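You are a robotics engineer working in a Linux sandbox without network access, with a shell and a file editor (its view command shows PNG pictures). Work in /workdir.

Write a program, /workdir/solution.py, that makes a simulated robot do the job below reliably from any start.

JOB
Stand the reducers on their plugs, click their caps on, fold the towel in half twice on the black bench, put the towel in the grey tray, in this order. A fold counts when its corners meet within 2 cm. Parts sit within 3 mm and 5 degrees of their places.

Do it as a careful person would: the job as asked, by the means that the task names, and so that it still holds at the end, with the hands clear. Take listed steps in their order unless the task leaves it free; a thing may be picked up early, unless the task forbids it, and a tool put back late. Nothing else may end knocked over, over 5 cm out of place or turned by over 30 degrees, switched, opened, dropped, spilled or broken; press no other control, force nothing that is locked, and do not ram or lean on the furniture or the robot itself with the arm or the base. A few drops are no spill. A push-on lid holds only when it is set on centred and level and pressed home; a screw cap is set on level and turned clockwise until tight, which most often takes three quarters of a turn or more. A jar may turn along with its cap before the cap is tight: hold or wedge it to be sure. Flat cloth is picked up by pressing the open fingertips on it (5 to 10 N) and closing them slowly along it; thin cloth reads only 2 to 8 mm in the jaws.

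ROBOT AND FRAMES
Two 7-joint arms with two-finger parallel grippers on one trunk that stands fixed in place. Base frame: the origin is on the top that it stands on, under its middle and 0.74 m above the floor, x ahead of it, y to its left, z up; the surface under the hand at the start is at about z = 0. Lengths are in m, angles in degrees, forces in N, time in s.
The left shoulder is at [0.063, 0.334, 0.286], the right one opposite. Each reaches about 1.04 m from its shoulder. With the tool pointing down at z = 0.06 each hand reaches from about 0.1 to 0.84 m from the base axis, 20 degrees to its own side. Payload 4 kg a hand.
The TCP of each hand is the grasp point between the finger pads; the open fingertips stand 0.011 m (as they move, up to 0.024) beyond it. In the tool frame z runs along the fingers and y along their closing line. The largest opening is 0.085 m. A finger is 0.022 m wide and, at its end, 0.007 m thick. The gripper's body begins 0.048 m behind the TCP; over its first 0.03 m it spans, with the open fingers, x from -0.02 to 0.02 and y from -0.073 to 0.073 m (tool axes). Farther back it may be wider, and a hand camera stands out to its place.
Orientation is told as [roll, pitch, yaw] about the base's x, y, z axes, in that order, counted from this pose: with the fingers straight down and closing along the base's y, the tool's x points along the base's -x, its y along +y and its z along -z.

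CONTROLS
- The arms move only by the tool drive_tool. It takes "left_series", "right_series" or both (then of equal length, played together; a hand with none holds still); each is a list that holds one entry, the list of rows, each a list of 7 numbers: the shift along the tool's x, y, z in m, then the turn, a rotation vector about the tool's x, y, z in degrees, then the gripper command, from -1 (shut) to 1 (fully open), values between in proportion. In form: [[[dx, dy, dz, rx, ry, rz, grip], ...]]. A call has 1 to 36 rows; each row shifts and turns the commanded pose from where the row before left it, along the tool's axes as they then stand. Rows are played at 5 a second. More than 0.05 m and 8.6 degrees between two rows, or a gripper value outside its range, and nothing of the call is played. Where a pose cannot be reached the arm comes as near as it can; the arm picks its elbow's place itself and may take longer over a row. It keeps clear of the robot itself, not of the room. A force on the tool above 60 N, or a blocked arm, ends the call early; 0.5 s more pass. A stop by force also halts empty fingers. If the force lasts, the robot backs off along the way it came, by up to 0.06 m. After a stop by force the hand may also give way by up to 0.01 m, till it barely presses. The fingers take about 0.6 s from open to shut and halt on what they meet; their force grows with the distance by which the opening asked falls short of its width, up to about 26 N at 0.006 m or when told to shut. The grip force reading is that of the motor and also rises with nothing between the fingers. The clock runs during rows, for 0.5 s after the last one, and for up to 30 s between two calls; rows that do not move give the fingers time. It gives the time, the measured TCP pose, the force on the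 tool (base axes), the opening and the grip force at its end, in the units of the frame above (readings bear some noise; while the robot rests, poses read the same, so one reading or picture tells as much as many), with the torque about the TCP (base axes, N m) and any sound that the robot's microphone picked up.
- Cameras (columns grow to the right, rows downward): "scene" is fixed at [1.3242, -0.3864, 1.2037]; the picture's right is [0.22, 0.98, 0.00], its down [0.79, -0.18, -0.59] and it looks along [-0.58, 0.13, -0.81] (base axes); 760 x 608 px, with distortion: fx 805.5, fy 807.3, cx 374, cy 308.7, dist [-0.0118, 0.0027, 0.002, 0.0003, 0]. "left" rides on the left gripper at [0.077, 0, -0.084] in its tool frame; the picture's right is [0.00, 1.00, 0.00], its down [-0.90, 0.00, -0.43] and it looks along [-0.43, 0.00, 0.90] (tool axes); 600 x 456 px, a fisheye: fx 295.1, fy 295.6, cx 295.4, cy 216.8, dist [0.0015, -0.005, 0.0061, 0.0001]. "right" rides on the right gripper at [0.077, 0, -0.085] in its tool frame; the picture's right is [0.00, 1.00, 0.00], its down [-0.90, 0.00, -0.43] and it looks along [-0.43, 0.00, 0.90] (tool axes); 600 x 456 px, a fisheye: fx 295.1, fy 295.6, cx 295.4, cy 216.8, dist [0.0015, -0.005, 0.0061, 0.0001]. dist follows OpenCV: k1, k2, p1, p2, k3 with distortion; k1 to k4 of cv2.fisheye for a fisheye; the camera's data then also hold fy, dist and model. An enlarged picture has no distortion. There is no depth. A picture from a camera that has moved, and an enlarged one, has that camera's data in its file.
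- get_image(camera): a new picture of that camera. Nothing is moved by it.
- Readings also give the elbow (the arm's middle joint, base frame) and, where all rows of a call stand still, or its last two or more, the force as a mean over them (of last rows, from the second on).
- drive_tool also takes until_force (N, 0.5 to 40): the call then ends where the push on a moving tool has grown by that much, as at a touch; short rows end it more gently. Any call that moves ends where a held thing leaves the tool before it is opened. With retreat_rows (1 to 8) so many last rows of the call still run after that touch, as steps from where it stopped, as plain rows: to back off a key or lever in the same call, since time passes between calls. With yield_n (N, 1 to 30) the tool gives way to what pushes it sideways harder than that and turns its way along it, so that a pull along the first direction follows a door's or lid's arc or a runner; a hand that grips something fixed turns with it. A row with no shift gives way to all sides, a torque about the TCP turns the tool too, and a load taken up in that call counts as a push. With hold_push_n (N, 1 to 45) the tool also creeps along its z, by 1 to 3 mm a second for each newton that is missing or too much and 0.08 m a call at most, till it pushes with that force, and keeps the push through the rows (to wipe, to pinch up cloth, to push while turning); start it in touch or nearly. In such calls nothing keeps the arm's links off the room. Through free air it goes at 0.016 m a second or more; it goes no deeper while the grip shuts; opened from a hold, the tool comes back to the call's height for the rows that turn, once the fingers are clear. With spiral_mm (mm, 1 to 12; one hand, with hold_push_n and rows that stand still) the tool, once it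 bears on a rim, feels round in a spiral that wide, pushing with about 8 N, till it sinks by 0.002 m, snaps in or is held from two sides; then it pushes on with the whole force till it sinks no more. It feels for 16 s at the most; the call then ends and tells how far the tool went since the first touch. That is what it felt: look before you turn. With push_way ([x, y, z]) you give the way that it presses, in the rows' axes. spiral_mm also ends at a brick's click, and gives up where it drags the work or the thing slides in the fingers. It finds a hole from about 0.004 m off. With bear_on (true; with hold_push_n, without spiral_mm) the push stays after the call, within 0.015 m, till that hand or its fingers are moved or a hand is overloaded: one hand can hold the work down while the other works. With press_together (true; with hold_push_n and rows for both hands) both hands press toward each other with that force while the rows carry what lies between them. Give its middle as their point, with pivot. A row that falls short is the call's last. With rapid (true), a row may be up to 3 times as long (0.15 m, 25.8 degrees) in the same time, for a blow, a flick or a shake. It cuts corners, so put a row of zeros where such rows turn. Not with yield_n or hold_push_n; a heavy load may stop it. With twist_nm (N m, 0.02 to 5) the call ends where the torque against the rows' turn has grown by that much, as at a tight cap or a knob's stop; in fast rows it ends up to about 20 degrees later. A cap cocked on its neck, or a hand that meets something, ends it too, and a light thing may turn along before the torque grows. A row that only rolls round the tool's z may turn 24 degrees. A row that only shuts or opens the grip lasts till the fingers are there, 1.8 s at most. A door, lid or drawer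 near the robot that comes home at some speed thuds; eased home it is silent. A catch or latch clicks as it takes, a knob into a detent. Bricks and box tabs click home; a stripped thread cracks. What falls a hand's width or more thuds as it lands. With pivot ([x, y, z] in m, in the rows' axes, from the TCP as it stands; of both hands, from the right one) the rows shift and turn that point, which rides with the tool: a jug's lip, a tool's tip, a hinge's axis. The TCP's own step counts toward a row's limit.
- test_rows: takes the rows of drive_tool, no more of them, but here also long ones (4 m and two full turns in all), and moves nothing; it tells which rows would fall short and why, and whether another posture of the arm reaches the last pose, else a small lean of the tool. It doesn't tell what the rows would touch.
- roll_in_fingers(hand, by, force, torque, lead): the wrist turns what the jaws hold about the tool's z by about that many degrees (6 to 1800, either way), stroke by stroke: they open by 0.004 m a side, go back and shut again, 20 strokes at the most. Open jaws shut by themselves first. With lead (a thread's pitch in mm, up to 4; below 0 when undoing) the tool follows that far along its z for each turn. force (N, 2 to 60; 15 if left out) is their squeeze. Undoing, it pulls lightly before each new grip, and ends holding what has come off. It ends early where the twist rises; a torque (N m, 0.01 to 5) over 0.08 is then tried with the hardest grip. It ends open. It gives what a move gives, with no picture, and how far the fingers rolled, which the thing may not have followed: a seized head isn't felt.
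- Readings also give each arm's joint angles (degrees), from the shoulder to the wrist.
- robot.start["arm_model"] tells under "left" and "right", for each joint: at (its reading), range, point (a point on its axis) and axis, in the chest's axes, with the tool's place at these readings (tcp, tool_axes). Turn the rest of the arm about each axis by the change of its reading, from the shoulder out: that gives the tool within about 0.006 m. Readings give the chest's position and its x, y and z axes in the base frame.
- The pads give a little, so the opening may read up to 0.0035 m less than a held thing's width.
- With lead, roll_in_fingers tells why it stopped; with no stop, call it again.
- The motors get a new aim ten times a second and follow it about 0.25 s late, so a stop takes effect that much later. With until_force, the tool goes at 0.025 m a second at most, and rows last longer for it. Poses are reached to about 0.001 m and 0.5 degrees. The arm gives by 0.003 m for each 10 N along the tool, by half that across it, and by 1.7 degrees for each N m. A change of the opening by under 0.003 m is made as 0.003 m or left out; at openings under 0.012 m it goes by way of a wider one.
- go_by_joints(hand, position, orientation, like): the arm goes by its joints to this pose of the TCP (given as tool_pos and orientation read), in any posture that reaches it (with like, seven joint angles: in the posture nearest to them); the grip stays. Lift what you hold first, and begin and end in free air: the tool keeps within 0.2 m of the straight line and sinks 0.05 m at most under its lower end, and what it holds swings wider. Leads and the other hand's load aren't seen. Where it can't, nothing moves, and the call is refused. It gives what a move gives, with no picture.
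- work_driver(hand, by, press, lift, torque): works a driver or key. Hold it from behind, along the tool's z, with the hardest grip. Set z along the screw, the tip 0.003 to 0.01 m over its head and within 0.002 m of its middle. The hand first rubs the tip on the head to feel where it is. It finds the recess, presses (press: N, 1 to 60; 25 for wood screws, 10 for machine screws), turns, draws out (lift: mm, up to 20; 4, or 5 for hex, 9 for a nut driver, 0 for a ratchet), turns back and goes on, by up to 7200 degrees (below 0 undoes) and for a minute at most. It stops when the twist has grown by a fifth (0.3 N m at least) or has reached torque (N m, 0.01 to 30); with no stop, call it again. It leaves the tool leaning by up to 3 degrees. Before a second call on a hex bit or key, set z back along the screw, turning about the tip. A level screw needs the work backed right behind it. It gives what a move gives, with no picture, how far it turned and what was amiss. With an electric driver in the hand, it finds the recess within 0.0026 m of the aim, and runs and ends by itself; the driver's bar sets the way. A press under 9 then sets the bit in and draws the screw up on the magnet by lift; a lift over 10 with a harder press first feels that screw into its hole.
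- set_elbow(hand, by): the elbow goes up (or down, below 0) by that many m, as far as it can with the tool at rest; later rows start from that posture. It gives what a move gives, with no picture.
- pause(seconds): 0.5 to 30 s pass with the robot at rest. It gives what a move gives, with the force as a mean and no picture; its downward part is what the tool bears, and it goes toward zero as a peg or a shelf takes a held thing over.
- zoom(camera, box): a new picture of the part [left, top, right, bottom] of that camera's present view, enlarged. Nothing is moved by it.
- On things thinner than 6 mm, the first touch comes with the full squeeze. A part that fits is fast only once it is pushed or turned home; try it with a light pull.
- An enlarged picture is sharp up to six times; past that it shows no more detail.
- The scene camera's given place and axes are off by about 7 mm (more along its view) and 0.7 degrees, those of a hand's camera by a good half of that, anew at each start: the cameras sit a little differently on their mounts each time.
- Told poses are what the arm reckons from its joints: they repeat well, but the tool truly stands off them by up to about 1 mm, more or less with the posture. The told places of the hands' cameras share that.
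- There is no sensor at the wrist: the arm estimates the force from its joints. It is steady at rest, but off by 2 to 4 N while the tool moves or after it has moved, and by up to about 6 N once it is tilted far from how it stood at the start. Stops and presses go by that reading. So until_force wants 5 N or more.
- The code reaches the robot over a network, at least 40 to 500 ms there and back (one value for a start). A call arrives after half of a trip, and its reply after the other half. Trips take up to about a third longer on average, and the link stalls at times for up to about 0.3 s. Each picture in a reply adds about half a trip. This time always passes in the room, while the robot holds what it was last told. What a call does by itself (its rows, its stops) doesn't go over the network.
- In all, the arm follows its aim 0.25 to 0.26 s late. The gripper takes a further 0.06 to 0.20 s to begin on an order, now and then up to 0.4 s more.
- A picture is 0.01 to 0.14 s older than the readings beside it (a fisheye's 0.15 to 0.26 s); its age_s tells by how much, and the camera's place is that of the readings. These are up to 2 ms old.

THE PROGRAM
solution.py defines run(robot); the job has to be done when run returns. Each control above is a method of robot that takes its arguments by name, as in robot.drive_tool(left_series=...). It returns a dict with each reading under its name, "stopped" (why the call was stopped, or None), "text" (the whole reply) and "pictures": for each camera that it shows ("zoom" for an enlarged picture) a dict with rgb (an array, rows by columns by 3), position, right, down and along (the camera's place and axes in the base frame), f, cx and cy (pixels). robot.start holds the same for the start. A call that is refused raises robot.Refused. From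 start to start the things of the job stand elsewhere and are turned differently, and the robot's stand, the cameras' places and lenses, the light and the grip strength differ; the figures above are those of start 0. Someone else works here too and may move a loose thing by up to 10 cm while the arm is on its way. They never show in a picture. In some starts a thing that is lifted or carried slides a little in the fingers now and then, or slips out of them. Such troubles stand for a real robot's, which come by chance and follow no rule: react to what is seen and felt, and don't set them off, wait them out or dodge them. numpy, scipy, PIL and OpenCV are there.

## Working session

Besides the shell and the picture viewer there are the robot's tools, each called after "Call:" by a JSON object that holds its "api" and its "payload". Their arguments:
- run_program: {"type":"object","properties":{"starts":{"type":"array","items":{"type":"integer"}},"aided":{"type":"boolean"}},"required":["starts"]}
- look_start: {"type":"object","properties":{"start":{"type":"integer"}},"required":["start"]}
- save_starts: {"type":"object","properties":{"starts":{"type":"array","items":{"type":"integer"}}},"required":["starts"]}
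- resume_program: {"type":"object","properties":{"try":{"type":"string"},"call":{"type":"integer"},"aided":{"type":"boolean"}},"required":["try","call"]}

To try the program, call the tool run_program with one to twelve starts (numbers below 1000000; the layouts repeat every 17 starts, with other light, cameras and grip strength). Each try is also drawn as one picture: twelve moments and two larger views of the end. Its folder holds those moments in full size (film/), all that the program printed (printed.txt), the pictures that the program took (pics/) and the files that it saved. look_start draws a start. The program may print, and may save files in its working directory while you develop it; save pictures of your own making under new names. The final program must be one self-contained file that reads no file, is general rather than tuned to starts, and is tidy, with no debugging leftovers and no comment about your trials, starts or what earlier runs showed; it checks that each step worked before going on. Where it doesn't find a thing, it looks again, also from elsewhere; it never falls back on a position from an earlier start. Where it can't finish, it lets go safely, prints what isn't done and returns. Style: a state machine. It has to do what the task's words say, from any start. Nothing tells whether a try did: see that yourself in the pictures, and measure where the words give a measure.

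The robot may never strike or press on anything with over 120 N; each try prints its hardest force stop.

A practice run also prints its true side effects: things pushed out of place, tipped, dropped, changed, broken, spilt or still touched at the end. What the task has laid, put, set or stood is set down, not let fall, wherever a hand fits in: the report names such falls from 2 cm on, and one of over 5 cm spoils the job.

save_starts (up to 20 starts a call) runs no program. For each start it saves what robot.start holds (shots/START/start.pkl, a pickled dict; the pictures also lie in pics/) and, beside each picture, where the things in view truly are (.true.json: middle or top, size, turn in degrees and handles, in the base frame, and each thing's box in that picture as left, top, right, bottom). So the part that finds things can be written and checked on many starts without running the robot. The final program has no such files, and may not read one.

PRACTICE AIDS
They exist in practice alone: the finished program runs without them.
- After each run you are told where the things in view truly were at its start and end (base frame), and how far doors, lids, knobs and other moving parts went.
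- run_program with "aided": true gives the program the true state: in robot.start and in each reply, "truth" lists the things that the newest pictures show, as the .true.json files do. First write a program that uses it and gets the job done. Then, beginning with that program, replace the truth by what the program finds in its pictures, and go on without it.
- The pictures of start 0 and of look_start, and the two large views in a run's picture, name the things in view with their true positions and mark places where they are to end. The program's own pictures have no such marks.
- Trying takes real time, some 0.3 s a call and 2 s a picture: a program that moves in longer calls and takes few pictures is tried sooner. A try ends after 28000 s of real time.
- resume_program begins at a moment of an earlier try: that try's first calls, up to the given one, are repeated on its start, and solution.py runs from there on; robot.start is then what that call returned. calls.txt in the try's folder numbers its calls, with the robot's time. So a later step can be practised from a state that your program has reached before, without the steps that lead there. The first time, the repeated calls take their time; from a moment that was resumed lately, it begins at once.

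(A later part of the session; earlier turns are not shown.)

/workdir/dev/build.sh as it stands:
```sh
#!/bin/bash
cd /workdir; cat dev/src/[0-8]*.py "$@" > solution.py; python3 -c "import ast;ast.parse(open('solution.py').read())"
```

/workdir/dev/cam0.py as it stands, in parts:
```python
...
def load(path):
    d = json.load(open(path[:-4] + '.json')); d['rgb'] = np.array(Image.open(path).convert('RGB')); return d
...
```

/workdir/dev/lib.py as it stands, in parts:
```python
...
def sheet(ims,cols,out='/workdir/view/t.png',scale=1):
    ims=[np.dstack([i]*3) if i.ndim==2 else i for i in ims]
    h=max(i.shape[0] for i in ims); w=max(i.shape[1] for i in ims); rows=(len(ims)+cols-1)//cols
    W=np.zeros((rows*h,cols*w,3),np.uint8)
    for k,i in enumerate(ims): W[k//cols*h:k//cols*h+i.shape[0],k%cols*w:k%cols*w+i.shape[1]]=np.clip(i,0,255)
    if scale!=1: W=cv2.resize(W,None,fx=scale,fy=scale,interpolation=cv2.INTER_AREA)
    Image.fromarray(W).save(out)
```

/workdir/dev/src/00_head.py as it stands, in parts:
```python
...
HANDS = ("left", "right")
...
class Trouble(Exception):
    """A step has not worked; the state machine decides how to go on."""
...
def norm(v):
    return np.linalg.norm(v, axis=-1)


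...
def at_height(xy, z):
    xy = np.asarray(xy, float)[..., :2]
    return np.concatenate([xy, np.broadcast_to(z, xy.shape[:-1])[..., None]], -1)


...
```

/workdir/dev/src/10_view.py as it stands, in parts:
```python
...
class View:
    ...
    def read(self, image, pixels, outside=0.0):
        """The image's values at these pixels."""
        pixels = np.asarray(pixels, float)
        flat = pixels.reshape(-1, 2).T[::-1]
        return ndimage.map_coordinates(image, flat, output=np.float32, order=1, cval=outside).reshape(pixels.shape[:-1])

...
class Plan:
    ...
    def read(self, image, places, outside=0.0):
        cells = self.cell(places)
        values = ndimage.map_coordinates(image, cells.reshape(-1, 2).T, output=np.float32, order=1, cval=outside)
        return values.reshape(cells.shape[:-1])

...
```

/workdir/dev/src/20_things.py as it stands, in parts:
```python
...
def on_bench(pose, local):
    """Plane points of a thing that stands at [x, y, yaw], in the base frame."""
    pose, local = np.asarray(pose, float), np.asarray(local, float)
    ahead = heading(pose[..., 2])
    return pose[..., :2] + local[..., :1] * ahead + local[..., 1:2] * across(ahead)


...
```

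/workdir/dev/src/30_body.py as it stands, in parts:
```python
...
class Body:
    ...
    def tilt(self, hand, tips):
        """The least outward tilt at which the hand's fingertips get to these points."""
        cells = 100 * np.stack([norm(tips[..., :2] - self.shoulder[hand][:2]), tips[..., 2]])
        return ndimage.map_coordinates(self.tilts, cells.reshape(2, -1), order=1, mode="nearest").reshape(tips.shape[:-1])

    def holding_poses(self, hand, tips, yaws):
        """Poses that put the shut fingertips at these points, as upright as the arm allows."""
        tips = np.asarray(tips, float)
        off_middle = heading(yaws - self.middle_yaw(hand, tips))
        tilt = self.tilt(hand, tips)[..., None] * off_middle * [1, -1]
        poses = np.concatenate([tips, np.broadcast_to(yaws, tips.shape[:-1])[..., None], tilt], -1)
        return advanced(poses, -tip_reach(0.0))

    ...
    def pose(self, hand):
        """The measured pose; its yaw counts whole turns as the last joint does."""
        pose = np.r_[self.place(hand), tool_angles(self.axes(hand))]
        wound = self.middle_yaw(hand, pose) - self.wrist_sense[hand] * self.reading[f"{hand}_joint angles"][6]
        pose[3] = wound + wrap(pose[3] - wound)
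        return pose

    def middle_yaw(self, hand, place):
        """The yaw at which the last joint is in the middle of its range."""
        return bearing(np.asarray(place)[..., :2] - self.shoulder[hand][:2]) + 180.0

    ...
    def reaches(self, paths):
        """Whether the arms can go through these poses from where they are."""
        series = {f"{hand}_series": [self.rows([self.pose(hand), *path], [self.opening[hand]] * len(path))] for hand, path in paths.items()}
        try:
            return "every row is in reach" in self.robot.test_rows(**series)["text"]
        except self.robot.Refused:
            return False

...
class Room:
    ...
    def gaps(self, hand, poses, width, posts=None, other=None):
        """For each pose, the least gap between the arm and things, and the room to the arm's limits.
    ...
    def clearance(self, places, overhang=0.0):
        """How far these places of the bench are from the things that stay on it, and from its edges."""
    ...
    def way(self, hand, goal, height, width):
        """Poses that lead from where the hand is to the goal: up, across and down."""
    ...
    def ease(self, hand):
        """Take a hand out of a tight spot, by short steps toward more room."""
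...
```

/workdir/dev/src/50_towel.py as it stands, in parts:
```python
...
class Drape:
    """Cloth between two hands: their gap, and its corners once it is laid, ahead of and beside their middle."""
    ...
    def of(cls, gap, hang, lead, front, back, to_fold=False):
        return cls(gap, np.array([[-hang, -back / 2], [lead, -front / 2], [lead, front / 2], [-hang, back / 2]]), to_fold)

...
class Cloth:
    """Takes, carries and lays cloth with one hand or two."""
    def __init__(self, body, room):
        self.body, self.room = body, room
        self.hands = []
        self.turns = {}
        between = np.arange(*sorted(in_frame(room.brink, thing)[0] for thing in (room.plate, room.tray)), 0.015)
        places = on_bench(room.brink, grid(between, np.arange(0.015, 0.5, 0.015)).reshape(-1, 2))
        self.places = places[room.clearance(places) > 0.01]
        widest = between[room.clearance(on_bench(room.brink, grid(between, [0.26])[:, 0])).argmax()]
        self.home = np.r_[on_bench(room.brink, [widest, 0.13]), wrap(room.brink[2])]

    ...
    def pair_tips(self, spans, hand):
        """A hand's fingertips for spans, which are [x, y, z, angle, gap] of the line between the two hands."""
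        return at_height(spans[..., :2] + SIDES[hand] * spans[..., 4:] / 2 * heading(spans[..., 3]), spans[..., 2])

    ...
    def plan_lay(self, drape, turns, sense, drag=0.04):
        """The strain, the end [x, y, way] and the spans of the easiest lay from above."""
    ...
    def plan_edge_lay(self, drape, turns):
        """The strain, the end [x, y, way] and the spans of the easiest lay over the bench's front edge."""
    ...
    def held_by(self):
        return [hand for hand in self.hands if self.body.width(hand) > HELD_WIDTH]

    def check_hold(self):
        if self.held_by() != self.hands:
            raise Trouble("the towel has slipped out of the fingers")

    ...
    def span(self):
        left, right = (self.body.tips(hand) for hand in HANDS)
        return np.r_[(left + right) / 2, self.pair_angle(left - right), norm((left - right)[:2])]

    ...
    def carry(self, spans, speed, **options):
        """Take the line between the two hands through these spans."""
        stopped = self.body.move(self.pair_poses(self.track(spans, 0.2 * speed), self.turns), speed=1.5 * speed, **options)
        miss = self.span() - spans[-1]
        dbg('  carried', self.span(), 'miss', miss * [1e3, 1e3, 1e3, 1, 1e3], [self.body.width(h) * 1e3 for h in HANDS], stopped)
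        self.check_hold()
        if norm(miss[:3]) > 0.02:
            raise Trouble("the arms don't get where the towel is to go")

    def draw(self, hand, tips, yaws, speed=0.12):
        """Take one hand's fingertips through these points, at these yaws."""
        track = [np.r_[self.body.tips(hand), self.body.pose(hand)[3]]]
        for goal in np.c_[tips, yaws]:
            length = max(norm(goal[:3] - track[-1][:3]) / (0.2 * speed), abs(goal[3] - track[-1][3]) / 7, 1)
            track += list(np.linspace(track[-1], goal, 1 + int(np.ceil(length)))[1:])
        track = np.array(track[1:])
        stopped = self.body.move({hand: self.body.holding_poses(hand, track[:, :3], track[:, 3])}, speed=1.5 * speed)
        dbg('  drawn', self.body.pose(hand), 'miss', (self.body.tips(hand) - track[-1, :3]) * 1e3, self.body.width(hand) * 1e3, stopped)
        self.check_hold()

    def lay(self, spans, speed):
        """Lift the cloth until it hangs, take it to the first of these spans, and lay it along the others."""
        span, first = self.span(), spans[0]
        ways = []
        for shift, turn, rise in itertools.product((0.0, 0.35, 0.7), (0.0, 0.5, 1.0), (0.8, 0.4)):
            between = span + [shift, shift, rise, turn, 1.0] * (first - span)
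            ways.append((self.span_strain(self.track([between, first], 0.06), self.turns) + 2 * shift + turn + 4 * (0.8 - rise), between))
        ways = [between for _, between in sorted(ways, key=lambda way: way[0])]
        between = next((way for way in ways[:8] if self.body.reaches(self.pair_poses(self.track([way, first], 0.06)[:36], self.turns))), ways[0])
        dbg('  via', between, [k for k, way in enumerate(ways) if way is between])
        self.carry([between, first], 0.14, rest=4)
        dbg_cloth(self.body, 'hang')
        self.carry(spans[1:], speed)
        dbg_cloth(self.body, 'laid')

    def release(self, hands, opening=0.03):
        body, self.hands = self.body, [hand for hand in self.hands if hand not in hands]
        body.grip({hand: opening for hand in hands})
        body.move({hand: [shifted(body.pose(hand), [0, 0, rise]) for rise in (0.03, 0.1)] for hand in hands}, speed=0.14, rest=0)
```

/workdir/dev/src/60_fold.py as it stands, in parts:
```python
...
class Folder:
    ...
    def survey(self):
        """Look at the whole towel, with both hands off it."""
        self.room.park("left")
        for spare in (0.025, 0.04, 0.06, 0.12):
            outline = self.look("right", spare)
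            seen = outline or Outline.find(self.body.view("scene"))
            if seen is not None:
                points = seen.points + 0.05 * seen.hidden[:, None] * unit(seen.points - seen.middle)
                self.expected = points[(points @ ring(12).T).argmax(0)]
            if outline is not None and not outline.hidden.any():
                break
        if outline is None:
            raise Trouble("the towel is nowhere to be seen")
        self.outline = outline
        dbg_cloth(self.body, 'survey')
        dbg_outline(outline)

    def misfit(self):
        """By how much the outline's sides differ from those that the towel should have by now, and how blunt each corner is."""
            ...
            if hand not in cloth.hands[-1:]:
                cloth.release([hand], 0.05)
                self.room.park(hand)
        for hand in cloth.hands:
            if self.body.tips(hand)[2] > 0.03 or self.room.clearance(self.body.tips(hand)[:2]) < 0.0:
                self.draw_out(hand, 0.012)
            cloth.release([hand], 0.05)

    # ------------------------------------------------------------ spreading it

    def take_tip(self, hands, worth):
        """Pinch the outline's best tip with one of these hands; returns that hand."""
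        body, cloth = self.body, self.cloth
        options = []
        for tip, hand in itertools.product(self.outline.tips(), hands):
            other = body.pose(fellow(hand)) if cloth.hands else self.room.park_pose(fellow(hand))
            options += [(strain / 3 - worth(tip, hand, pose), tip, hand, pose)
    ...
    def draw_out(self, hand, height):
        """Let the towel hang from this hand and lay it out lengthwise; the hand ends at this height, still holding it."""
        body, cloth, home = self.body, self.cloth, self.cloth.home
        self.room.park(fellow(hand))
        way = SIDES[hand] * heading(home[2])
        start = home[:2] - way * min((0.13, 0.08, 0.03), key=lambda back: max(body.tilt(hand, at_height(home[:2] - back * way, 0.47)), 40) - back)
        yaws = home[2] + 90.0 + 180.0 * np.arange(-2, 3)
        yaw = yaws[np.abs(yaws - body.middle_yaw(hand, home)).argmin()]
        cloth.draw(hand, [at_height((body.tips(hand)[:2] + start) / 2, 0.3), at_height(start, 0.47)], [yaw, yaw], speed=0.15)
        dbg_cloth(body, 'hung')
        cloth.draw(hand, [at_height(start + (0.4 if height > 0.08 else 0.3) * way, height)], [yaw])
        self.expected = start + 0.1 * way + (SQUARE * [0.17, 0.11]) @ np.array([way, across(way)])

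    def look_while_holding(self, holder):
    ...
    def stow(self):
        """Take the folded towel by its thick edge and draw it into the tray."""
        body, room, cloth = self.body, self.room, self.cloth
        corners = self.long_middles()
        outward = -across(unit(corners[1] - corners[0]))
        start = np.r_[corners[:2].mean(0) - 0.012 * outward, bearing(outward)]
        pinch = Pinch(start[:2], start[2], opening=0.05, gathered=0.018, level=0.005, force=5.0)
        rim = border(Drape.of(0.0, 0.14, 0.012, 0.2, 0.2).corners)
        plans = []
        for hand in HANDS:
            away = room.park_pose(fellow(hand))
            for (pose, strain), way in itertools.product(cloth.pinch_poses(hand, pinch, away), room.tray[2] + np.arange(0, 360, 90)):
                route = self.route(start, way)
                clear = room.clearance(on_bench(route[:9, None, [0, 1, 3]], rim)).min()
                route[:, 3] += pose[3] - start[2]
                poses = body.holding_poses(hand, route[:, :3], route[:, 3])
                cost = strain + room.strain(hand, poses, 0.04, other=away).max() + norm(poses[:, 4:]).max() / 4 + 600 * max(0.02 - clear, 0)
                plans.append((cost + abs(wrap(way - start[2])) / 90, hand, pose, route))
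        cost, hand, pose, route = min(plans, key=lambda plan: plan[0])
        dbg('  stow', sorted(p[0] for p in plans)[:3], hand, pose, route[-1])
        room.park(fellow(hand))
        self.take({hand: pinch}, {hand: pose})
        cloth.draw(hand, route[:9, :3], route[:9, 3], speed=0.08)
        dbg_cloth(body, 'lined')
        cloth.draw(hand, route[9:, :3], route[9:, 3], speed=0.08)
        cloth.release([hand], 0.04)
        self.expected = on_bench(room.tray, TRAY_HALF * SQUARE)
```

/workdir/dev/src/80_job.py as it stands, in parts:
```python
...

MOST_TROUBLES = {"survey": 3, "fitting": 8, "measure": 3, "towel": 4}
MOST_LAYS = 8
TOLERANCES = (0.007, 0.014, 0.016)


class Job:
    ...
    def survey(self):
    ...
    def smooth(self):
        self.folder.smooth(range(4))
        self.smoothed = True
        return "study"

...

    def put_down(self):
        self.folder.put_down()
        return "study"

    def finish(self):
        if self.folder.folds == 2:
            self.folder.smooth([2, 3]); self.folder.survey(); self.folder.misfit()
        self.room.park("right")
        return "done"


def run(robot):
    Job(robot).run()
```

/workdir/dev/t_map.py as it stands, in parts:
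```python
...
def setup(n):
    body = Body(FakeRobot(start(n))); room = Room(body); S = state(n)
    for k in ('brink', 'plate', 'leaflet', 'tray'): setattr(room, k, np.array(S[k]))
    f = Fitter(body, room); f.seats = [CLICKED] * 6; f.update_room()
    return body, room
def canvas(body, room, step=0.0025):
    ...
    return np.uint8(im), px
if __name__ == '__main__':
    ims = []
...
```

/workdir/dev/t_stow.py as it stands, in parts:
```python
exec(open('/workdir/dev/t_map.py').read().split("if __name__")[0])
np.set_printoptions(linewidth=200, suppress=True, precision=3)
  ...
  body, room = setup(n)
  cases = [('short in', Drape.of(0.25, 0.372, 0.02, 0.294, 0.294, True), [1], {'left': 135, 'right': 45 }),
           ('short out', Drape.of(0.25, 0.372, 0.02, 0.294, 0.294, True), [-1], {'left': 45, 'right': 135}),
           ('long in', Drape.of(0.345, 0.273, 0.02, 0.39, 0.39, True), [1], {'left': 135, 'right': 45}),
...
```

View /workdir/runs/059_start4/film.png

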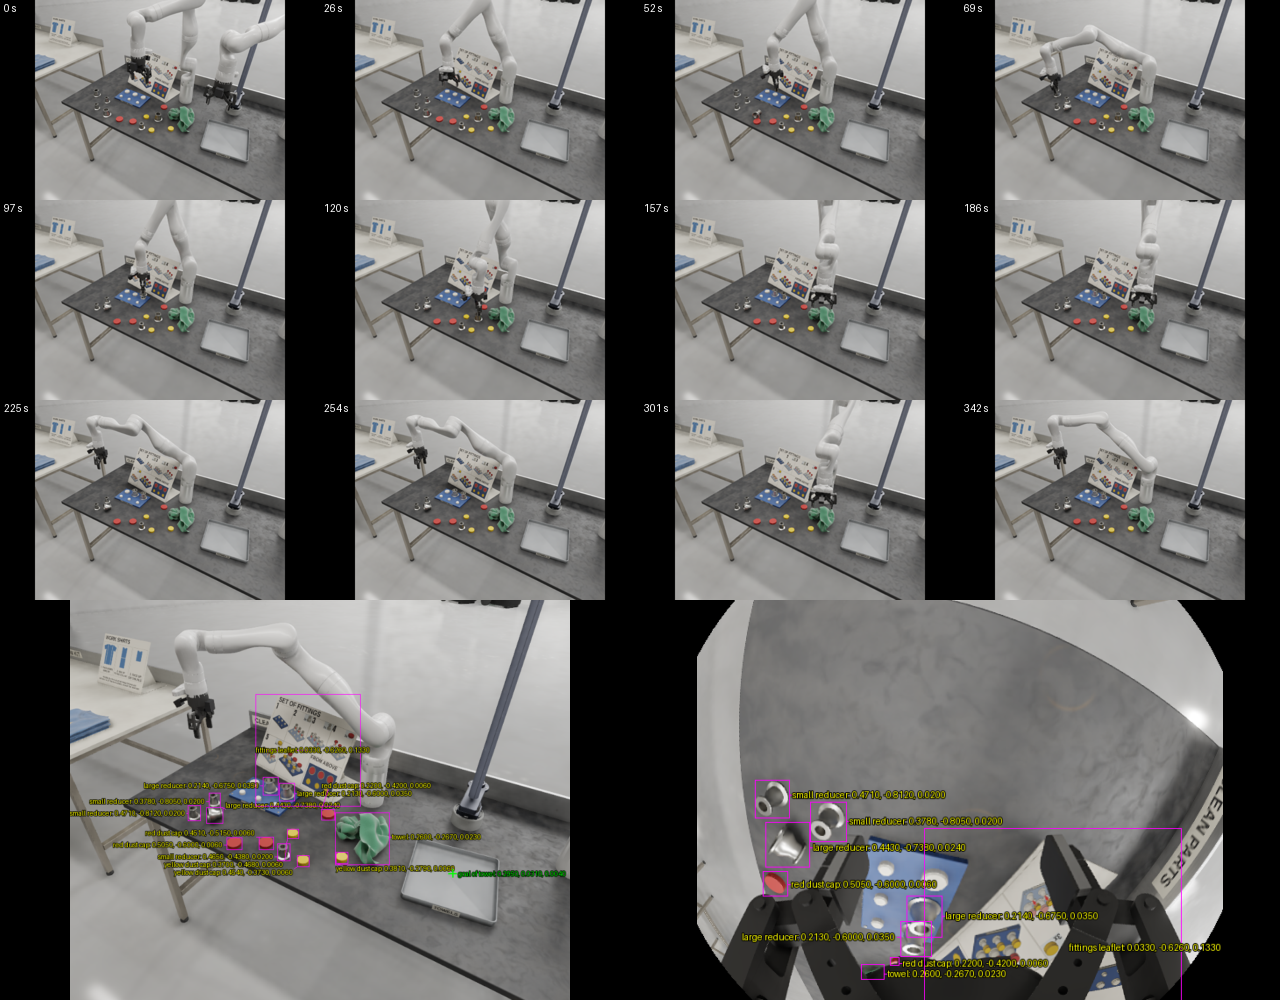

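```bash
cd /workdir; grep -n -B3 "left the fingers" runs/043_start8/dbg.txt runs/059_start5/dbg.txt | cut -c1-220; python3 dev/summ.py 059 | cut -c1-330
```

```text
runs/043_start8/dbg.txt-70-look red cap [0.497 -0.083] [0.381 -0.327] 1.0 [0.497 -0.083 0.024 217.4 0.000 0.000] 1.2
runs/043_start8/dbg.txt-71-look red cap [0.498 -0.084] [0.154 -0.227] 1.0 [0.497 -0.083 0.024 217.4 0.000 0.000] 1.2
runs/043_start8/dbg.txt-72-== fit 236 (260)
runs/043_start8/dbg.txt:73:TROUBLE fit the load has left the fingers stopped in row 11 (right hand): the held thing left the tool; the commanded pose is now the measured one  thud
--
runs/043_start8/dbg.txt-126-look yellow cap [0.440 0.109] [0.506 0.192] 1.0 [0.440 0.109 0.025 191.9 0.000 0.000] 0.824
runs/043_start8/dbg.txt-127-look yellow cap [0.440 0.109] [0.114 0.193] 0.975 [0.440 0.109 0.025 191.9 0.000 0.000] 0.824
runs/043_start8/dbg.txt-128-== fit 358 (395)
runs/043_start8/dbg.txt:129:TROUBLE fit the load has left the fingers stopped in row 15 (right hand): the held thing left the tool; the commanded pose is now the measured one  
--
runs/059_start5/dbg.txt-10-look large reducer [0.658 -0.249] [0.174 0.022] 0.838 [0.658 -0.249 0.052 210.7 0.000 0.000] 0.585
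runs/059_start5/dbg.txt-11-look large reducer [0.658 -0.249] [0.070 -0.069] 0.962 [0.658 -0.249 0.052 210.7 0.000 0.000] 0.585
runs/059_start5/dbg.txt-12-== fit 44 (48)
runs/059_start5/dbg.txt:13:TROUBLE fit the load has left the fingers stopped in row 4 (right hand): the held thing left the tool; the commanded pose is now the measured one  
##### 059_start0
 !!fetch the small reducer is no longer where it was None!!
  398 z10,1,23,1 s90,103,133,188 #1 a0.28 >edge >take_heap p3.3 >diagonal #2 a0.41 p1.5 >neighbour #3 a0.59 p0.0 p2.1 !!lay_by_neighbour the towel has slipped out of the fingers None   sn!! >put_down
  518 z1,1,15,40 s92,279,183,142 #4 a0.31 >edge >take_heap p2.1 >diagonal #5 a0.45 hid p2.4 >neighbour #6 a0.58 p2.1
  615 z1,13,7,1 s140,383,286,358 #7 a0.87 >edge p2.4/0.0 p1.5
  667 z5,12,10,1 s284,367,286,386 #8 a1.01 [0: -4,3,7,3 sk3 st3 bl 4,13,6,14] >smooth
  710 z5,9,6,1 s289,379,293,391 #9 a1.01 [0: -2,2,6,3 sk6 st3 bl 2,5,6,9] >fold p2.4/2.4
  749 z1,1,15,1 s292,16,291,12 #10 a0.52 [1: 9,3,5,1 sk4 st2 bl 13,-2,0,-1] >fold p2.7/2.4
  797 z-42,-35,14,9 s17,208,8,219 #11 a0.35 >edge p2.1/2.7
  849 z2,9,6,9 s184,190,158,387 #12 a0.74 >edge p2.4/2.7
  891 z13,5,1,9 s287,386,284,370 #13 a1.01 [0: 3,-1,1,3 sk5 st3 bl 15,4,10,6] >smooth
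  934 z3,4,1,8 s291,388,285,376 #14 a1.01 [0: 3,2,1,3 sk5 st2 bl 14,5,8,6] >edge p2.4/2.4
  973 z26,3,1,8 s278,304,286,321 #15 a0.90 >edge p2.1/2.1
 1024 z10,12,13,10 s285,376,282,385 #16 a1.01 [0: 3,-2,2,5 sk4 st3 bl 6,8,5,7] >smooth
 1068 z7,8,8,6 s291,383,290,390 #17 a1.01 [0: 4,-1,2,4 sk4 st2 bl 5,6,4,4] >fold p2.4/2.4
 1108 z10,8,1,7 s291,21,293,10 #18 a0.52 [1: 10,3,2,1 sk1 st3 bl 8,2,1,-0] >fold p3.9/3.3
 1154 z11,1,-14,-6 s15,135,9,129 #19 a0.31 >edge >take_heap p2.1 >diagonal #20 a0.50 hid p2.1 >neighbour #21 a0.52 p2.4
 1256 z10,3,1,1 s248,382,177,241 #22 a0.51 >finish
##### 059_start2
  378 z4,1,32,1 s81,101,129,206 #1 a0.27 >edge >take_heap p4.8 >diagonal #2 a0.48 hid p1.6 >neighbour #3 a0.46 hid p0.0 p3.2
  480 z37,1,7,1 s235,354,265,216 #4 a0.48 >edge >take_heap p0.0 p1.9 >diagonal #5 a0.52 hid p1.9 >neighbour #6 a0.63 p1.9
  586 z2,18,1,1 s285,378,285,377 #7 a1.00 [0: 3,1,-1,-0 sk16 st5 bl 13,4,4,14] >smooth
  629 z2,12,1,1 s287,386,292,391 #8 a1.02 [0: 2,0,2,5 sk11 st2 bl 8,1,3,6] >fold p2.4/2.4
  668 z1,1,2,1 s293,11,292,15 #9 a0.51 [1: 3,-0,12,1 sk4 st1 bl -2,-1,14,7] >fold p2.4/3.2
  712 z9,10,2,1 s58,110,6,161 #10 a0.29 >edge >take_heap p2.9 >diagonal #11 a0.48 hid p1.9 >neighbour #12 a0.88 hid p1.2 !!lay_by_neighbour the towel has slipped out of the fingers stopped i!! >put_down
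  806 z14,17,4,1 s143,311,51,136 #13 a0.37 >edge >take_heap p2.9 >diagonal #14 a0.64 hid p2.4 >neighbour #15 a0.59 p1.9
  902 z1,24,3,2 s207,375,285,371 #16 a0.94 >edge p2.9/2.4
  949 z1,17,18,2 s283,380,280,383 #17 a1.00 [0: -2,2,3,-0 sk13 st7 bl 6,8,6,11] >smooth
  990 z2,10,3,3 s292,390,290,388 #18 a1.01 [0: 2,3,2,0 sk10 st2 bl 4,2,5,6] >fold p2.4/2.4
 1041 z1,1,2,4 s297,8,292,21 #19 a0.51 [1: -2,2,13,0 sk3 st3 bl -3,-3,13,8] >fold !!fold the left hand doesn't get to its place None!! >put_down
 1068 z1,1,2,4 s297,8,292,21 #20 a0.52 [1: -1,6,12,5 sk2 st4 bl -2,-0,12,8] >fold !!fold the left hand doesn't get to its place None!! >put_down
 1095 z1,1,2,4 s297,8,292,21 #21 a0.52 [1: -1,6,12,5 sk3 st4 bl -2,-1,13,7] >fold !!fold the left hand doesn't get to its place None!! >put_down
 1126 z1,1,2,4 s297,8,292,21 #22 a0.51 [1: -1,2,13,0 sk3 st3 bl -2,-3,13,8] >fold !!fold the left hand doesn't get to its place None!!
##### 059_start4
 !!fit the load has left the fingers stopped in row 9 (right hand): th!! !!fit the load has left the fingers stopped in row 4 (right hand): th!! !!fetch no large reducer is to be seen None!! !!fetch no large reducer is to be seen None!! !!fetch no large reducer is to be seen None!! !!fetch no large reducer is to be seen None!! !
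##### 059_start5
 !!fit the load has left the fingers stopped in row 4 (right hand): th!!
  374 z8,1,39,2 s93,94,129,181 #1 a0.27 >edge >take_heap p2.5 >diagonal #2 a0.56 hid p2.8 >neighbour #3 a0.51 p0.0 p1.9 !!lay_by_neighbour the towel has slipped out of the fingers stopped i!! >put_down
  484 z31,1,1,1 s139,181,166,273 #4 a0.36 >edge >take_heap p2.8 >diagonal #5 a0.55 hid p1.9 >neighbour #6 a0.53 p1.9
  566 z7,1,1,1 s273,371,280,377 #7 a1.00 [0: -2,1,0,0 sk14 st4 bl 20,6,13,4] >smooth
  605 z3,1,1,1 s259,371,285,384 #8 a0.96 [0: -22,-1,-9,2 sk2 st17 bl 13,5,7,4] >edge p1.9/1.5
  647 z7,1,10,1 s275,370,278,382 #9 a1.01 [0: 4,-2,2,4 sk6 st2 bl 20,4,13,6] >smooth
  677 z6,1,6,1 s276,373,289,386 #10 a1.01 [0: 2,4,3,2 sk6 st3 bl 19,1,10,6] >edge p2.5/1.5
  717 z1,17,1,14 s283,385,269,379 #11 a1.00 [0: 2,8,-3,-3 sk1 st6 bl 12,10,8,13] >smooth
  764 z1,13,1,10 s290,390,289,388 #12 a1.02 [0: 4,6,1,2 sk0 st4 bl 5,3,7,6] >fold p2.5/2.8
  816 z1,17,1,1 s283,36,289,4 #13 a0.52 [1: 5,2,2,4 sk1 st3 bl -2,-1,8,6] >fold p2.5/1.9
  851 z-736,-735,-739,-732 s129,139,218,200 #14 a0.02 >edge >take_heap !!take_heap the towel is no longer where it was None!! >put_down
  876 z-736,-735,-739,-732 s129,139,218,200 #15 a0.02 >edge >take_heap !!take_heap the right hand doesn't get to its place None!! >put_down !!put_down the right hand doesn't get to its place None!! >put_down
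  912 z-736,-735,-739,-732 s129,139,218,200 #16 a0.02 >edge >take_heap !!take_heap the right hand doesn't get to its place None!!
##### 059_start6
  439 z10,1,23,1 s91,103,133,188 #1 a0.28 >edge >take_heap p2.9 >diagonal #2 a0.58 hid p2.9 >neighbour #3 a0.61 p1.6
  540 z1,16,12,1 s251,379,240,343 #4 a0.92 >edge p2.3/0.0 p1.6
  605 z21,9,10,1 s278,388,281,346 #5 a0.95 [0: -3,-1,5,-25 sk-9 st13 bl 9,20,4,2] >edge p2.0/2.9
  661 !!study the left hand doesn't get to its place None!! >put_down !!put_down the left hand doesn't get to its place None!! >put_down !!put_down the left hand doesn't get to its place None!! >put_down !!put_down the left hand doesn't get to its place None!! >put_down !!put_down the left hand doesn't get to its place None!!
##### 059_start8
 !!fit the load has left the fingers stopped in row 6 (right hand): th!! !!fetch no small reducer is to be seen None!! !!fetch no small reducer is to be seen None!! !!fetch no small reducer is to be seen None!! !!fetch no small reducer is to be seen None!! !!fetch no small reducer is to be seen None!! !!fetch no small reducer is
##### 059_start9
  367 z6,1,30,1 s90,85,156,199 #1 a0.28 >edge >take_heap p0.0 p0.0 p2.3 >diagonal #2 a0.40 p1.2 >neighbour #3 a0.54 p1.6 !!lay_by_neighbour the towel has slipped out of the fingers stopped i!! >put_down
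  476 z7,15,6,1 s206,213,119,32 #4 a0.31 >edge p2.9/10.4
  522 z8,27,1,17 s107,286,102,333 #5 a0.44 >edge >take_heap p0.0 p2.0 >diagonal #6 a0.47 p0.0 p3.6 >neighbour #7 a0.55 >diagonal #8 a0.32 p1.2 >neighbour #9 a0.57 >diagonal #10 a0.38 p0.0 p2.0 >neighbour #11 a0.55 >diagonal #12 a0.45 p2.3 >neighbour #13 a0.81 hid p2.3
  782 z9,10,13,1 s227,312,197,336 #14 a0.57 >edge p2.3/1.6
  828 z3,1,38,3 s241,42,199,75 #15 a0.24 >take_heap p1.6 >diagonal !!lay_by_diagonal the towel has slipped out of the fingers stopped in!! >put_down
  870 z5,4,23,1 s212,148,170,106 #16 a0.28 >finish
##### 059_start12
  456 z10,1,23,1 s90,103,133,188 #1 a0.27 >edge >take_heap p2.8 >diagonal #2 a0.53 hid p2.8 >neighbour #3 a0.66 p0.0 p2.4
  578 z13,1,1,17 s152,366,278,383 #4 a0.85 >edge p2.1/2.1 !!lay_by_edge the towel has slipped out of the fingers stopped in row!! >put_down
  635 z1,1,1,6 s149,152,239,191 #5 a0.39 >edge >take_heap p2.4 >diagonal #6 a0.58 p2.1 >neighbour #7 a0.68 p2.4
  749 z1,25,1,17 s272,363,282,390 #8 a1.01 [0: -3,4,4,3 sk-4 st4 bl 7,18,3,8] >smooth !!smooth the left hand doesn't get to its place None!! >put_down
  816 z1,19,1,13 s290,384,284,392 #9 a1.01 [0: -4,4,4,1 sk-4 st2 bl 7,1,3,4] >smooth !!smooth the left hand doesn't get to its place None!! >put_down
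  879 z1,19,1,13 s290,384,284,392 #10 a1.02 [0: -2,5,4,2 sk-4 st3 bl 7,-2,4,5] >smooth !!smooth the right hand doesn't get to its place None!! >put_down
  925 z1,19,1,13 s290,384,284,392 #11 a1.02 [0: -3,5,5,2 sk-4 st2 bl 8,2,4,4] >smooth !!smooth the right hand doesn't get to its place None!!
```

```bash
cd /workdir; awk '/== study 816/,/== take_heap/' runs/059_start5/dbg.txt | cut -c1-230 | head -40; grep -B8 "slipped out" runs/059_start{0,2,5,9,12}/dbg.txt | grep -E "carried|drawn|TROUBLE|pinched| lay " | cut -c1-250
```

```text
== study 816 (1243)
    [survey] [[0.258 -0.023 0.001] [0.538 -0.061 0.017] [0.540 -0.093 0.001] [0.259 -0.027 0.001]] sides [0.283 0.036 0.289 0.004] diag [0.291 0.282] open 0.510 top 0.017 MAX 291 291
  outline 13 area 0.516 hidden 0 [[[0.528 -0.257] 0.698] [[0.259 -0.025] 0.833] [[0.225 -0.218] 0.859] [[0.542 -0.063] 1.2]]
  shape 1 sides [4.8 2.5 2.4 4.5] skew 1.1 stray 2.7 blunt [-1.8 -0.785 8.1 5.9] [[0.228 -0.219] [0.525 -0.257] [0.550 -0.060] [0.256 -0.020]]
== fold 824 (1251)
  fold [28.6] 1.0 [0.401 -0.057 0.023 262.3 0.000 0.000] [0.378 -0.226 0.023 82.3 0.000 0.000]
  unmoved? left 3.1 18.2 89
  unmoved? right -0.568 2.2 97
  pressed l [0.402 -0.057 0.023 262.1 0.000 0.100] [-1.8 -0.200 6.7] r [0.379 -0.226 0.022 82.4 -0.300 0.000] [1.6 -2.6 6.4]
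  pinched [left right] [2.5 1.9]
    [pinch] [[0.278 -0.026 0.005] [0.521 -0.062 0.016] [0.531 -0.099 0.001] [0.268 -0.032 0.001]] sides [0.246 0.041 0.271 0.012] diag [0.263 0.255] open 0.460 top 0.035 MAX 271 271
    [pinch] [[0.278 -0.026 0.005] [0.521 -0.062 0.016] [0.531 -0.099 0.001] [0.268 -0.032 0.001]] sides [0.246 0.041 0.271 0.012] diag [0.263 0.255] open 0.460 top 0.035 MAX 271 271
  lay 15.6 [0.508 -0.178 225.0] 0.170
  carried [0.621 -0.048 0.147 121.5 0.167] miss [-32.6 -14.6 -4.1 -13.5 -3.5] [2.5 2.5] None
    [hang] [[0.559 0.022 0.020] [0.588 0.045 0.032] [0.636 -0.060 -0.063] [0.534 -0.100 0.001]] sides [0.039 0.150 0.127 0.126] diag [0.140 0.158] open 0.170 top 0.165 MAX 158 155
  carried [0.623 -0.048 0.138 122.1 0.167] miss [115.0 130.3 129.6 -12.8 -3.2] [2.5 2.5] None
    [laid] [[0.566 0.023 0.009] [0.586 0.039 0.018] [0.640 -0.075 -0.073] [0.536 -0.097 0.001]] sides [0.027 0.156 0.130 0.124] diag [0.148 0.146] open 0.160 top 0.156 MAX 156 145
== study 851 (1313)
    [survey] [[0.645 0.087 -0.736] [0.666 -0.040 -0.735] [0.627 0.093 -0.739] [0.844 0.107 -0.732]] sides [0.129 0.139 0.218 0.200] diag [0.019 0.231] open 0.320 top -0.692 MAX 231 231
  outline 14 area 0.021 hidden 0 [[[0.811 -0.182] 1.3] [[0.805 -0.230] 2.9] [[0.868 -0.180] 3.7]]
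  shape 2 sides [-153.3 -99.5 -133.9 -106.3] skew 29.0 stray 1.8 blunt [3.4 5.4 3.1 -0.773] [[0.804 -0.233] [0.849 -0.229] [0.873 -0.183] [0.809 -0.189]]
  shape 0 sides [-348.3 -242.0 -328.9 -248.8] skew 29.0 stray 1.8 blunt [3.4 5.4 3.1 -0.773] [[0.804 -0.233] [0.849 -0.229] [0.873 -0.183] [0.809 -0.189]]
== lay_by_edge 862 (1325)
== take_heap 862 (1325)
runs/059_start0/dbg.txt-  pinched [] [0.000]
runs/059_start0/dbg.txt-  pinched [left] [2.1]
runs/059_start0/dbg.txt-  lay 5.2 [0.280 -0.046 150.0] 0.346
runs/059_start0/dbg.txt-  carried [0.562 -0.208 0.297 60.4 0.347] miss [-0.308 0.491 0.914 0.358 1.1] [1.5 0.300] None
runs/059_start0/dbg.txt:TROUBLE lay_by_neighbour the towel has slipped out of the fingers None   snap                                         
runs/059_start2/dbg.txt-  neighbour [0.170 -0.227] 0.289 doubt 0.607 strain 9.0 lay 9.3 1.0
runs/059_start2/dbg.txt-  neighbour [0.170 -0.227] 0.289 doubt 0.607 strain 6.2 lay 13.7 1.0
runs/059_start2/dbg.txt-  pinched [right] [1.2]
runs/059_start2/dbg.txt-  lay 9.1 [0.161 -0.315 179.9] 0.247
runs/059_start2/dbg.txt-  carried [0.376 -0.209 0.337 45.9 0.247] miss [-211.0 106.4 -58.7 -43.9 0.456] [1.9 0.000] stopped in row 17 (right hand): the held thing left the tool; the commanded pose is now the measured one
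runs/059_start2/dbg.txt:TROUBLE lay_by_neighbour the towel has slipped out of the fingers stopped in row 17 (right hand): the held thing left the tool; the commanded pose is now the measured one                                                        
runs/059_start5/dbg.txt-  pinched [left] [1.9]
runs/059_start5/dbg.txt-  lay 3.4 [0.169 -0.221 202.5] 0.227
runs/059_start5/dbg.txt-  carried [0.534 -0.219 0.130 190.9 0.216] miss [-28.4 -161.5 -266.0 78.4 -11.1] [1.9 2.8] None
runs/059_start5/dbg.txt-  carried [0.531 -0.193 0.169 176.5 0.218] miss [361.9 27.4 160.8 64.1 -8.9] [0.300 2.8] stopped in row 5 (left hand): the held thing left the tool; the commanded pose is now the measured one
runs/059_start5/dbg.txt:TROUBLE lay_by_neighbour the towel has slipped out of the fingers stopped in row 5 (left hand): the held thing left the tool; the commanded pose is now the measured one   snap                                          
runs/059_start9/dbg.txt-  pinched [left] [1.6]
runs/059_start9/dbg.txt-  lay 8.9 [0.160 -0.271 180.4] 0.247
runs/059_start9/dbg.txt-  carried [0.343 -0.435 0.054 143.6 0.258] miss [-243.3 -167.0 -341.9 53.2 10.8] [1.6 1.2] None
runs/059_start9/dbg.txt-  carried [0.503 -0.297 0.295 100.0 0.248] miss [342.4 -25.6 286.9 9.6 1.0] [1.6 0.000] stopped in row 22 (right hand): the held thing left the tool; the commanded pose is now the measured one
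runs/059_start9/dbg.txt:TROUBLE lay_by_neighbour the towel has slipped out of the fingers stopped in row 22 (right hand): the held thing left the tool; the commanded pose is now the measured one   snap                                              
runs/059_start9/dbg.txt-  pinched [left] [1.6]
runs/059_start9/dbg.txt-  drawn [0.032 -0.182 0.095 106.3 -0.400 0.000] miss [-388.8 117.5 -398.8] 1.6 None
runs/059_start9/dbg.txt-  drawn [0.349 0.054 0.111 168.0 0.200 -0.200] miss [-68.2 -46.9 -2.5] 0.000 stopped in row 17 (left hand): the held thing left the tool; the commanded pose is now the measured one
runs/059_start9/dbg.txt:TROUBLE lay_by_diagonal the towel has slipped out of the fingers stopped in row 17 (left hand): the held thing left the tool; the commanded pose is now the measured one                                                          
runs/059_start12/dbg.txt-  pinched [left right] [2.1 2.1]
runs/059_start12/dbg.txt-  lay 3.2 [0.538 -0.241 -37.5] 0.346
runs/059_start12/dbg.txt-  carried [0.294 -0.047 0.294 55.3 0.344] miss [15.0 -4.9 -2.0 2.8 -2.2] [2.1 0.000] stopped in row 27 (right hand): the held thing left the tool; the commanded pose is now the measured one
runs/059_start12/dbg.txt:TROUBLE lay_by_edge the towel has slipped out of the fingers stopped in row 27 (right hand): the held thing left the tool; the commanded pose is now the measured one   snap                                                     
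```

```bash
cd /workdir; grep -h -o -E "^TROUBLE [a-z_]* the [a-z ]*(no longer|isn't|doesn't|missed|met)[a-z' ]*" runs/0[0-5]*_start*/dbg.txt | sort | uniq -c | sort -rn | head -20; grep -l "no longer where" runs/*/dbg.txt | tr '\n' ' '; python3 - <<'E'
import json
for t in json.load(open('/workdir/shots/0/pics/000_scene.true.json'))['things']:
    if t['name'] in ('large reducer','red dust cap') and 0: continue
    print({k:v for k,v in t.items() if k not in ('box','own_corners')} if 1 else 0)
E
```

```text
     11 TROUBLE fold the towel is no longer where it was 
      4 TROUBLE put_down the left hand doesn't get to its place 
      4 TROUBLE fold the left hand doesn't get to its place 
      2 TROUBLE take_heap the right hand doesn't get to its place 
      2 TROUBLE smooth the right hand doesn't get to its place 
      2 TROUBLE smooth the left hand doesn't get to its place 
      2 TROUBLE fetch the large reducer is no longer where it was 
      1 TROUBLE take_heap the towel is no longer where it was 
      1 TROUBLE study the left hand doesn't get to its place 
      1 TROUBLE put_down the right hand doesn't get to its place 
      1 TROUBLE fetch the yellow cap is no longer where it was 
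      1 TROUBLE fetch the small reducer is no longer where it was 
      1 TROUBLE fetch the fingers missed the small reducer 
runs/042_start3/dbg.txt runs/043_start4/dbg.txt runs/043_start8/dbg.txt runs/054_start0/dbg.txt runs/059_start0/dbg.txt runs/059_start5/dbg.txt {'name': 'large reducer', 'centre': [0.805, -0.401, 0.023], 'size': [0.055, 0.055, 0.045], 'yaw': -83.0, 'tilt': 0, 'foot_top_z': [0.0, 0.045]}
{'name': 'large reducer', 'centre': [0.718, -0.228, 0.023], 'size': [0.055, 0.055, 0.045], 'yaw': -55.0, 'tilt': 0, 'foot_top_z': [0.0, 0.045]}
{'name': 'large reducer', 'centre': [0.387, -0.254, 0.023], 'size': [0.055, 0.055, 0.045], 'yaw': -158.0, 'tilt': 0, 'foot_top_z': [0.0, 0.045]}
{'name': 'small reducer', 'centre': [0.684, -0.306, 0.02], 'size': [0.04, 0.04, 0.04], 'yaw': 96.0, 'tilt': 0, 'foot_top_z': [0.0, 0.04]}
{'name': 'small reducer', 'centre': [0.812, -0.285, 0.02], 'size': [0.04, 0.04, 0.04], 'yaw': -21.0, 'tilt': 0, 'foot_top_z': [0.0, 0.04]}
{'name': 'small reducer', 'centre': [0.52, 0.029, 0.02], 'size': [0.04, 0.04, 0.04], 'yaw': -91.0, 'tilt': 0, 'foot_top_z': [0.0, 0.04]}
{'name': 'red dust cap', 'centre': [0.512, -0.146, 0.006], 'size': [0.046, 0.046, 0.012], 'yaw': -63.0, 'tilt': 0, 'foot_top_z': [0.0, 0.012]}
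{'name': 'red dust cap', 'centre': [0.616, -0.102, 0.006], 'size': [0.046, 0.046, 0.012], 'yaw': 61.0, 'tilt': 0, 'foot_top_z': [0.0, 0.012]}
{'name': 'red dust cap', 'centre': [0.555, -0.222, 0.006], 'size': [0.046, 0.046, 0.012], 'yaw': 106.0, 'tilt': 0, 'foot_top_z': [0.0, 0.012]}
{'name': 'yellow dust cap', 'centre': [0.495, -0.305, 0.006], 'size': [0.036, 0.036, 0.012], 'yaw': 42.0, 'tilt': 0, 'foot_top_z': [0.0, 0.012]}
{'name': 'yellow dust cap', 'centre': [0.421, 0.016, 0.006], 'size': [0.036, 0.036, 0.012], 'yaw': 32.0, 'tilt': 0, 'foot_top_z': [0.0, 0.012]}
{'name': 'yellow dust cap', 'centre': [0.446, 0.079, 0.006], 'size': [0.036, 0.036, 0.012], 'yaw': 170.0, 'tilt': 0, 'foot_top_z': [0.0, 0.012]}
{'name': 'towel', 'centre': [0.345, -0.087, 0.021], 'corners': [[0.382, -0.202, 0.009], [0.435, -0.16, 0.01], [0.351, 0.038, 0.009], [0.249, -0.02, 0.018]], 'top_z': 0.054, 'lies_open': 0.27}
{'name': 'black bench', 'top': [0.341, -0.225, 0.0], 'size': [1.48, 0.716], 'yaw': 135.0}
{'name': 'towel tray', 'top': [0.153, 0.121, 0.004], 'size': [0.239, 0.239], 'yaw': 139.0}
{'name': 'fittings leaflet', 'centre': [0.32, -0.529, 0.133], 'size': [0.42, 0.193, 0.265], 'yaw': 127.0, 'tilt': 0, 'foot_top_z': [0.0, 0.265]}
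```

```bash
cd /workdir/dev && python3 - <<'E'
import re
def sub(f, a, b):
    s = open('src/' + f).read(); assert s.count(a) == 1, (f, a[:60], s.count(a)); open('src/' + f, 'w').write(s.replace(a, b))

# cloth: hanging flag, checked single-hand draws
sub('50_towel.py', "        self.turns = {}\n", "        self.turns = {}\n        self.under_way = False\n")
sub('50_towel.py', '''        self.check_hold()

    def lay(self, spans, speed):''', '''        self.check_hold()
        if norm(self.body.tips(hand) - track[-1, :3]) > 0.02:
            raise Trouble("the arm doesn't get where the towel is to go")

    def hang(self, hand, tips, yaw):
        """Lift the cloth with one hand to this point, by a way that the arm can go."""
        body = self.body
        now, goal = np.r_[body.tips(hand), body.pose(hand)[3]], np.r_[tips, yaw]
        ways = []
        for shift, rise, turn in itertools.product((0.5, 0.2, 0.0, 0.8), (0.62, 0.3, 0.0), (1.0, 0.0)):
            between = now + [shift, shift, rise, turn] * (goal - now)
            track = np.r_[np.linspace(now, between, 7)[1:], np.linspace(between, goal, 7)[1:]]
            poses = body.holding_poses(hand, track[:, :3], track[:, 3])
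            slack = np.minimum(*self.room.gaps(hand, poses, 0.03))
            ways.append((400 * np.maximum(0.015 - slack, 0).mean() + abs(shift - 0.5) - rise - turn / 2, between, poses))
        ways.sort(key=lambda way: way[0])
        between = next((way for way in ways[:8] if body.reaches({hand: way[2]})), ways[0])[1]
        self.draw(hand, [between[:3], tips], [between[3], yaw], speed=0.15)

    def lay(self, spans, speed):''')
sub('50_towel.py', '''        track = [np.r_[self.body.tips(hand), self.body.pose(hand)[3]]]
''', '''        track, self.under_way = [np.r_[self.body.tips(hand), self.body.pose(hand)[3]]], True
''')
sub('50_towel.py', '''        span, first = self.span(), spans[0]
        ways = []
''', '''        span, first, ways, self.under_way = self.span(), spans[0], [], True
''')
sub('50_towel.py', '''        self.carry(spans[1:], speed)
''', '''        self.carry(spans[1:], speed)
        self.under_way = False
''')
sub('60_fold.py', '''        cloth.draw(hand, [at_height((body.tips(hand)[:2] + start) / 2, 0.3), at_height(start, 0.47)], [yaw, yaw], speed=0.15)
''', '''        cloth.hang(hand, at_height(start, 0.47), yaw)
''')
sub('60_fold.py', '''way, height)], [yaw])
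''', '''way, height)], [yaw])
        cloth.under_way = height > 0.08
''')
s = open('src/60_fold.py').read()
a = s.index('    def put_down(self):'); b = s.index('    # ------------------------------------------------------------ spreading it')
s = s[:a] + '''    def put_down(self):
        """Lay whatever the hands still hold of the towel on the bench, and let it go."""
        body, room, cloth = self.body, self.room, self.cloth
        cloth.hands = cloth.held_by()
        keeper = max(cloth.hands, key=lambda hand: min(room.gaps(hand, body.pose(hand), 0.0)), default=None) if cloth.under_way else None
        for hand in HANDS:
            if hand != keeper and body.opening[hand] < 0.02:
                cloth.release([hand], 0.05)
        if keeper:
            room.ease(keeper)
            self.draw_out(keeper, 0.012)
            cloth.release([keeper], 0.05)
        cloth.under_way = False

''' + s[b:]
open('src/60_fold.py', 'w').write(s)
sub('60_fold.py', '''        if outline is None:
            raise Trouble("the towel is nowhere to be seen")
''', '''        if outline is None or self.room.clearance(outline.points, overhang=0.0).max() < 0.0 and not self.folds:
            raise Trouble("the towel isn't seen on the bench")
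''')
sub('60_fold.py', '''        cloth.release([hand], 0.04)
        self.expected = on_bench(room.tray''', '''        cloth.under_way = False
        cloth.release([hand], 0.04)
        self.expected = on_bench(room.tray''')

sub('80_job.py', '''MOST_TROUBLES = {"survey": 3, "fitting": 8, "measure": 3, "towel": 4}
MOST_LAYS = 8
TOLERANCES = (0.007, 0.014, 0.016)
''', '''MOST_TROUBLES = {"survey": 3, "fitting": 8, "measure": 3, "towel": 8}
MOST_LAYS = 12
TOLERANCES = (0.007, 0.01, 0.008)
''')
sub('80_job.py', '''        if self.folder.folds == 2:
            self.folder.smooth([2, 3]); self.folder.survey(); self.folder.misfit()
''', '')
E
grep -n "overhang=0.0" src/60_fold.py; sed -i 's/self.room.clearance(outline.points, overhang=0.0).max() < 0.0 and not self.folds/in_frame(self.room.brink, outline.points)[:, 1].max() < 0.0/' src/60_fold.py
cat > t_lay.py <<'E'
exec(open('/workdir/dev/t_map.py').read().split("if __name__")[0])
np.set_printoptions(linewidth=200, suppress=True, precision=3)
ims = []
for n in map(int, sys.argv[1:]):
    body, room = setup(n); cloth = Cloth(body, room)
    h = cloth.home[2]
    cases = [('short in', Drape.of(0.254, 0.372, 0.02, 0.294, 0.294, True), 1, {'left': 135, 'right': 45 }),
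             ('short out', Drape.of(0.254, 0.372, 0.02, 0.294, 0.294, True), -1, {'left': 45, 'right': 135}),
             ('long in', Drape.of(0.348, 0.273, 0.02, 0.39, 0.39, True), 1, {'left': -45, 'right': 45}),
             ('diag', Drape.of(0.42, 0.25, 0.02, 0.47, 0.22), -1, {'left': 0, 'right': 0}),
             ('fold1', Drape.of(0.274, 0.178, 0.018, 0.294, 0.294, True), 0, {'left': 0, 'right': 0}),
             ('fold2', Drape.of(0.16, 0.125, 0.022, 0.196, 0.196), 0, {'left': 180, 'right': 0})]
    for name, drape, sense, turns in cases:
        best = None
        for a, b in itertools.product((0, 180, -180), repeat=2) if name != 'fold2' else [(0, 0)]:
            T = {'left': turns['left'] + a, 'right': turns['right'] + b}
            if name != 'fold2' and max(abs(T[k] + h - body.middle_yaw(k, cloth.home[:2])) for k in HANDS) > 135: continue
            t = time.time(); r = cloth.plan_lay(drape, T, sense) if sense else cloth.plan_edge_lay(drape, T); dt = time.time() - t
            if best is None or r[0] < best[0][0]: best = r, T, dt
        (cost, end, spans), T, dt = best
        im, px = canvas(body, room)
        cv2.polylines(im, [px(on_bench(end, drape.corners))], True, (0, 255, 0))
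        for k, col in (('left', (255, 80, 80)), ('right', (80, 160, 255))):
            tips = cloth.pair_tips(spans, k); cv2.polylines(im, [px(tips)], False, col); cv2.circle(im, tuple(px(tips[-1])), 4, col)
        cv2.circle(im, tuple(px(cloth.home)), 3, (255, 255, 0))
        cv2.putText(im, '%d %s %.1f (%.1fs) %s' % (n, name, cost, dt, [int(np.abs(body.tilt(k, cloth.pair_tips(spans, k))).max()) for k in HANDS]), (75, 15), 0, 0.45, (255, 255, 0), 1)
        ims.append(im[:230, 70:370])
sheet(ims, 6)
E
./build.sh && cd /workdir && time python3 dev/t_lay.py 0 5 12 2 6 9
```

```text
36:        if outline is None or self.room.clearance(outline.points, overhang=0.0).max() < 0.0 and not self.folds:
real	0m46.855s
user	0m45.812s
sys	0m0.549s
```

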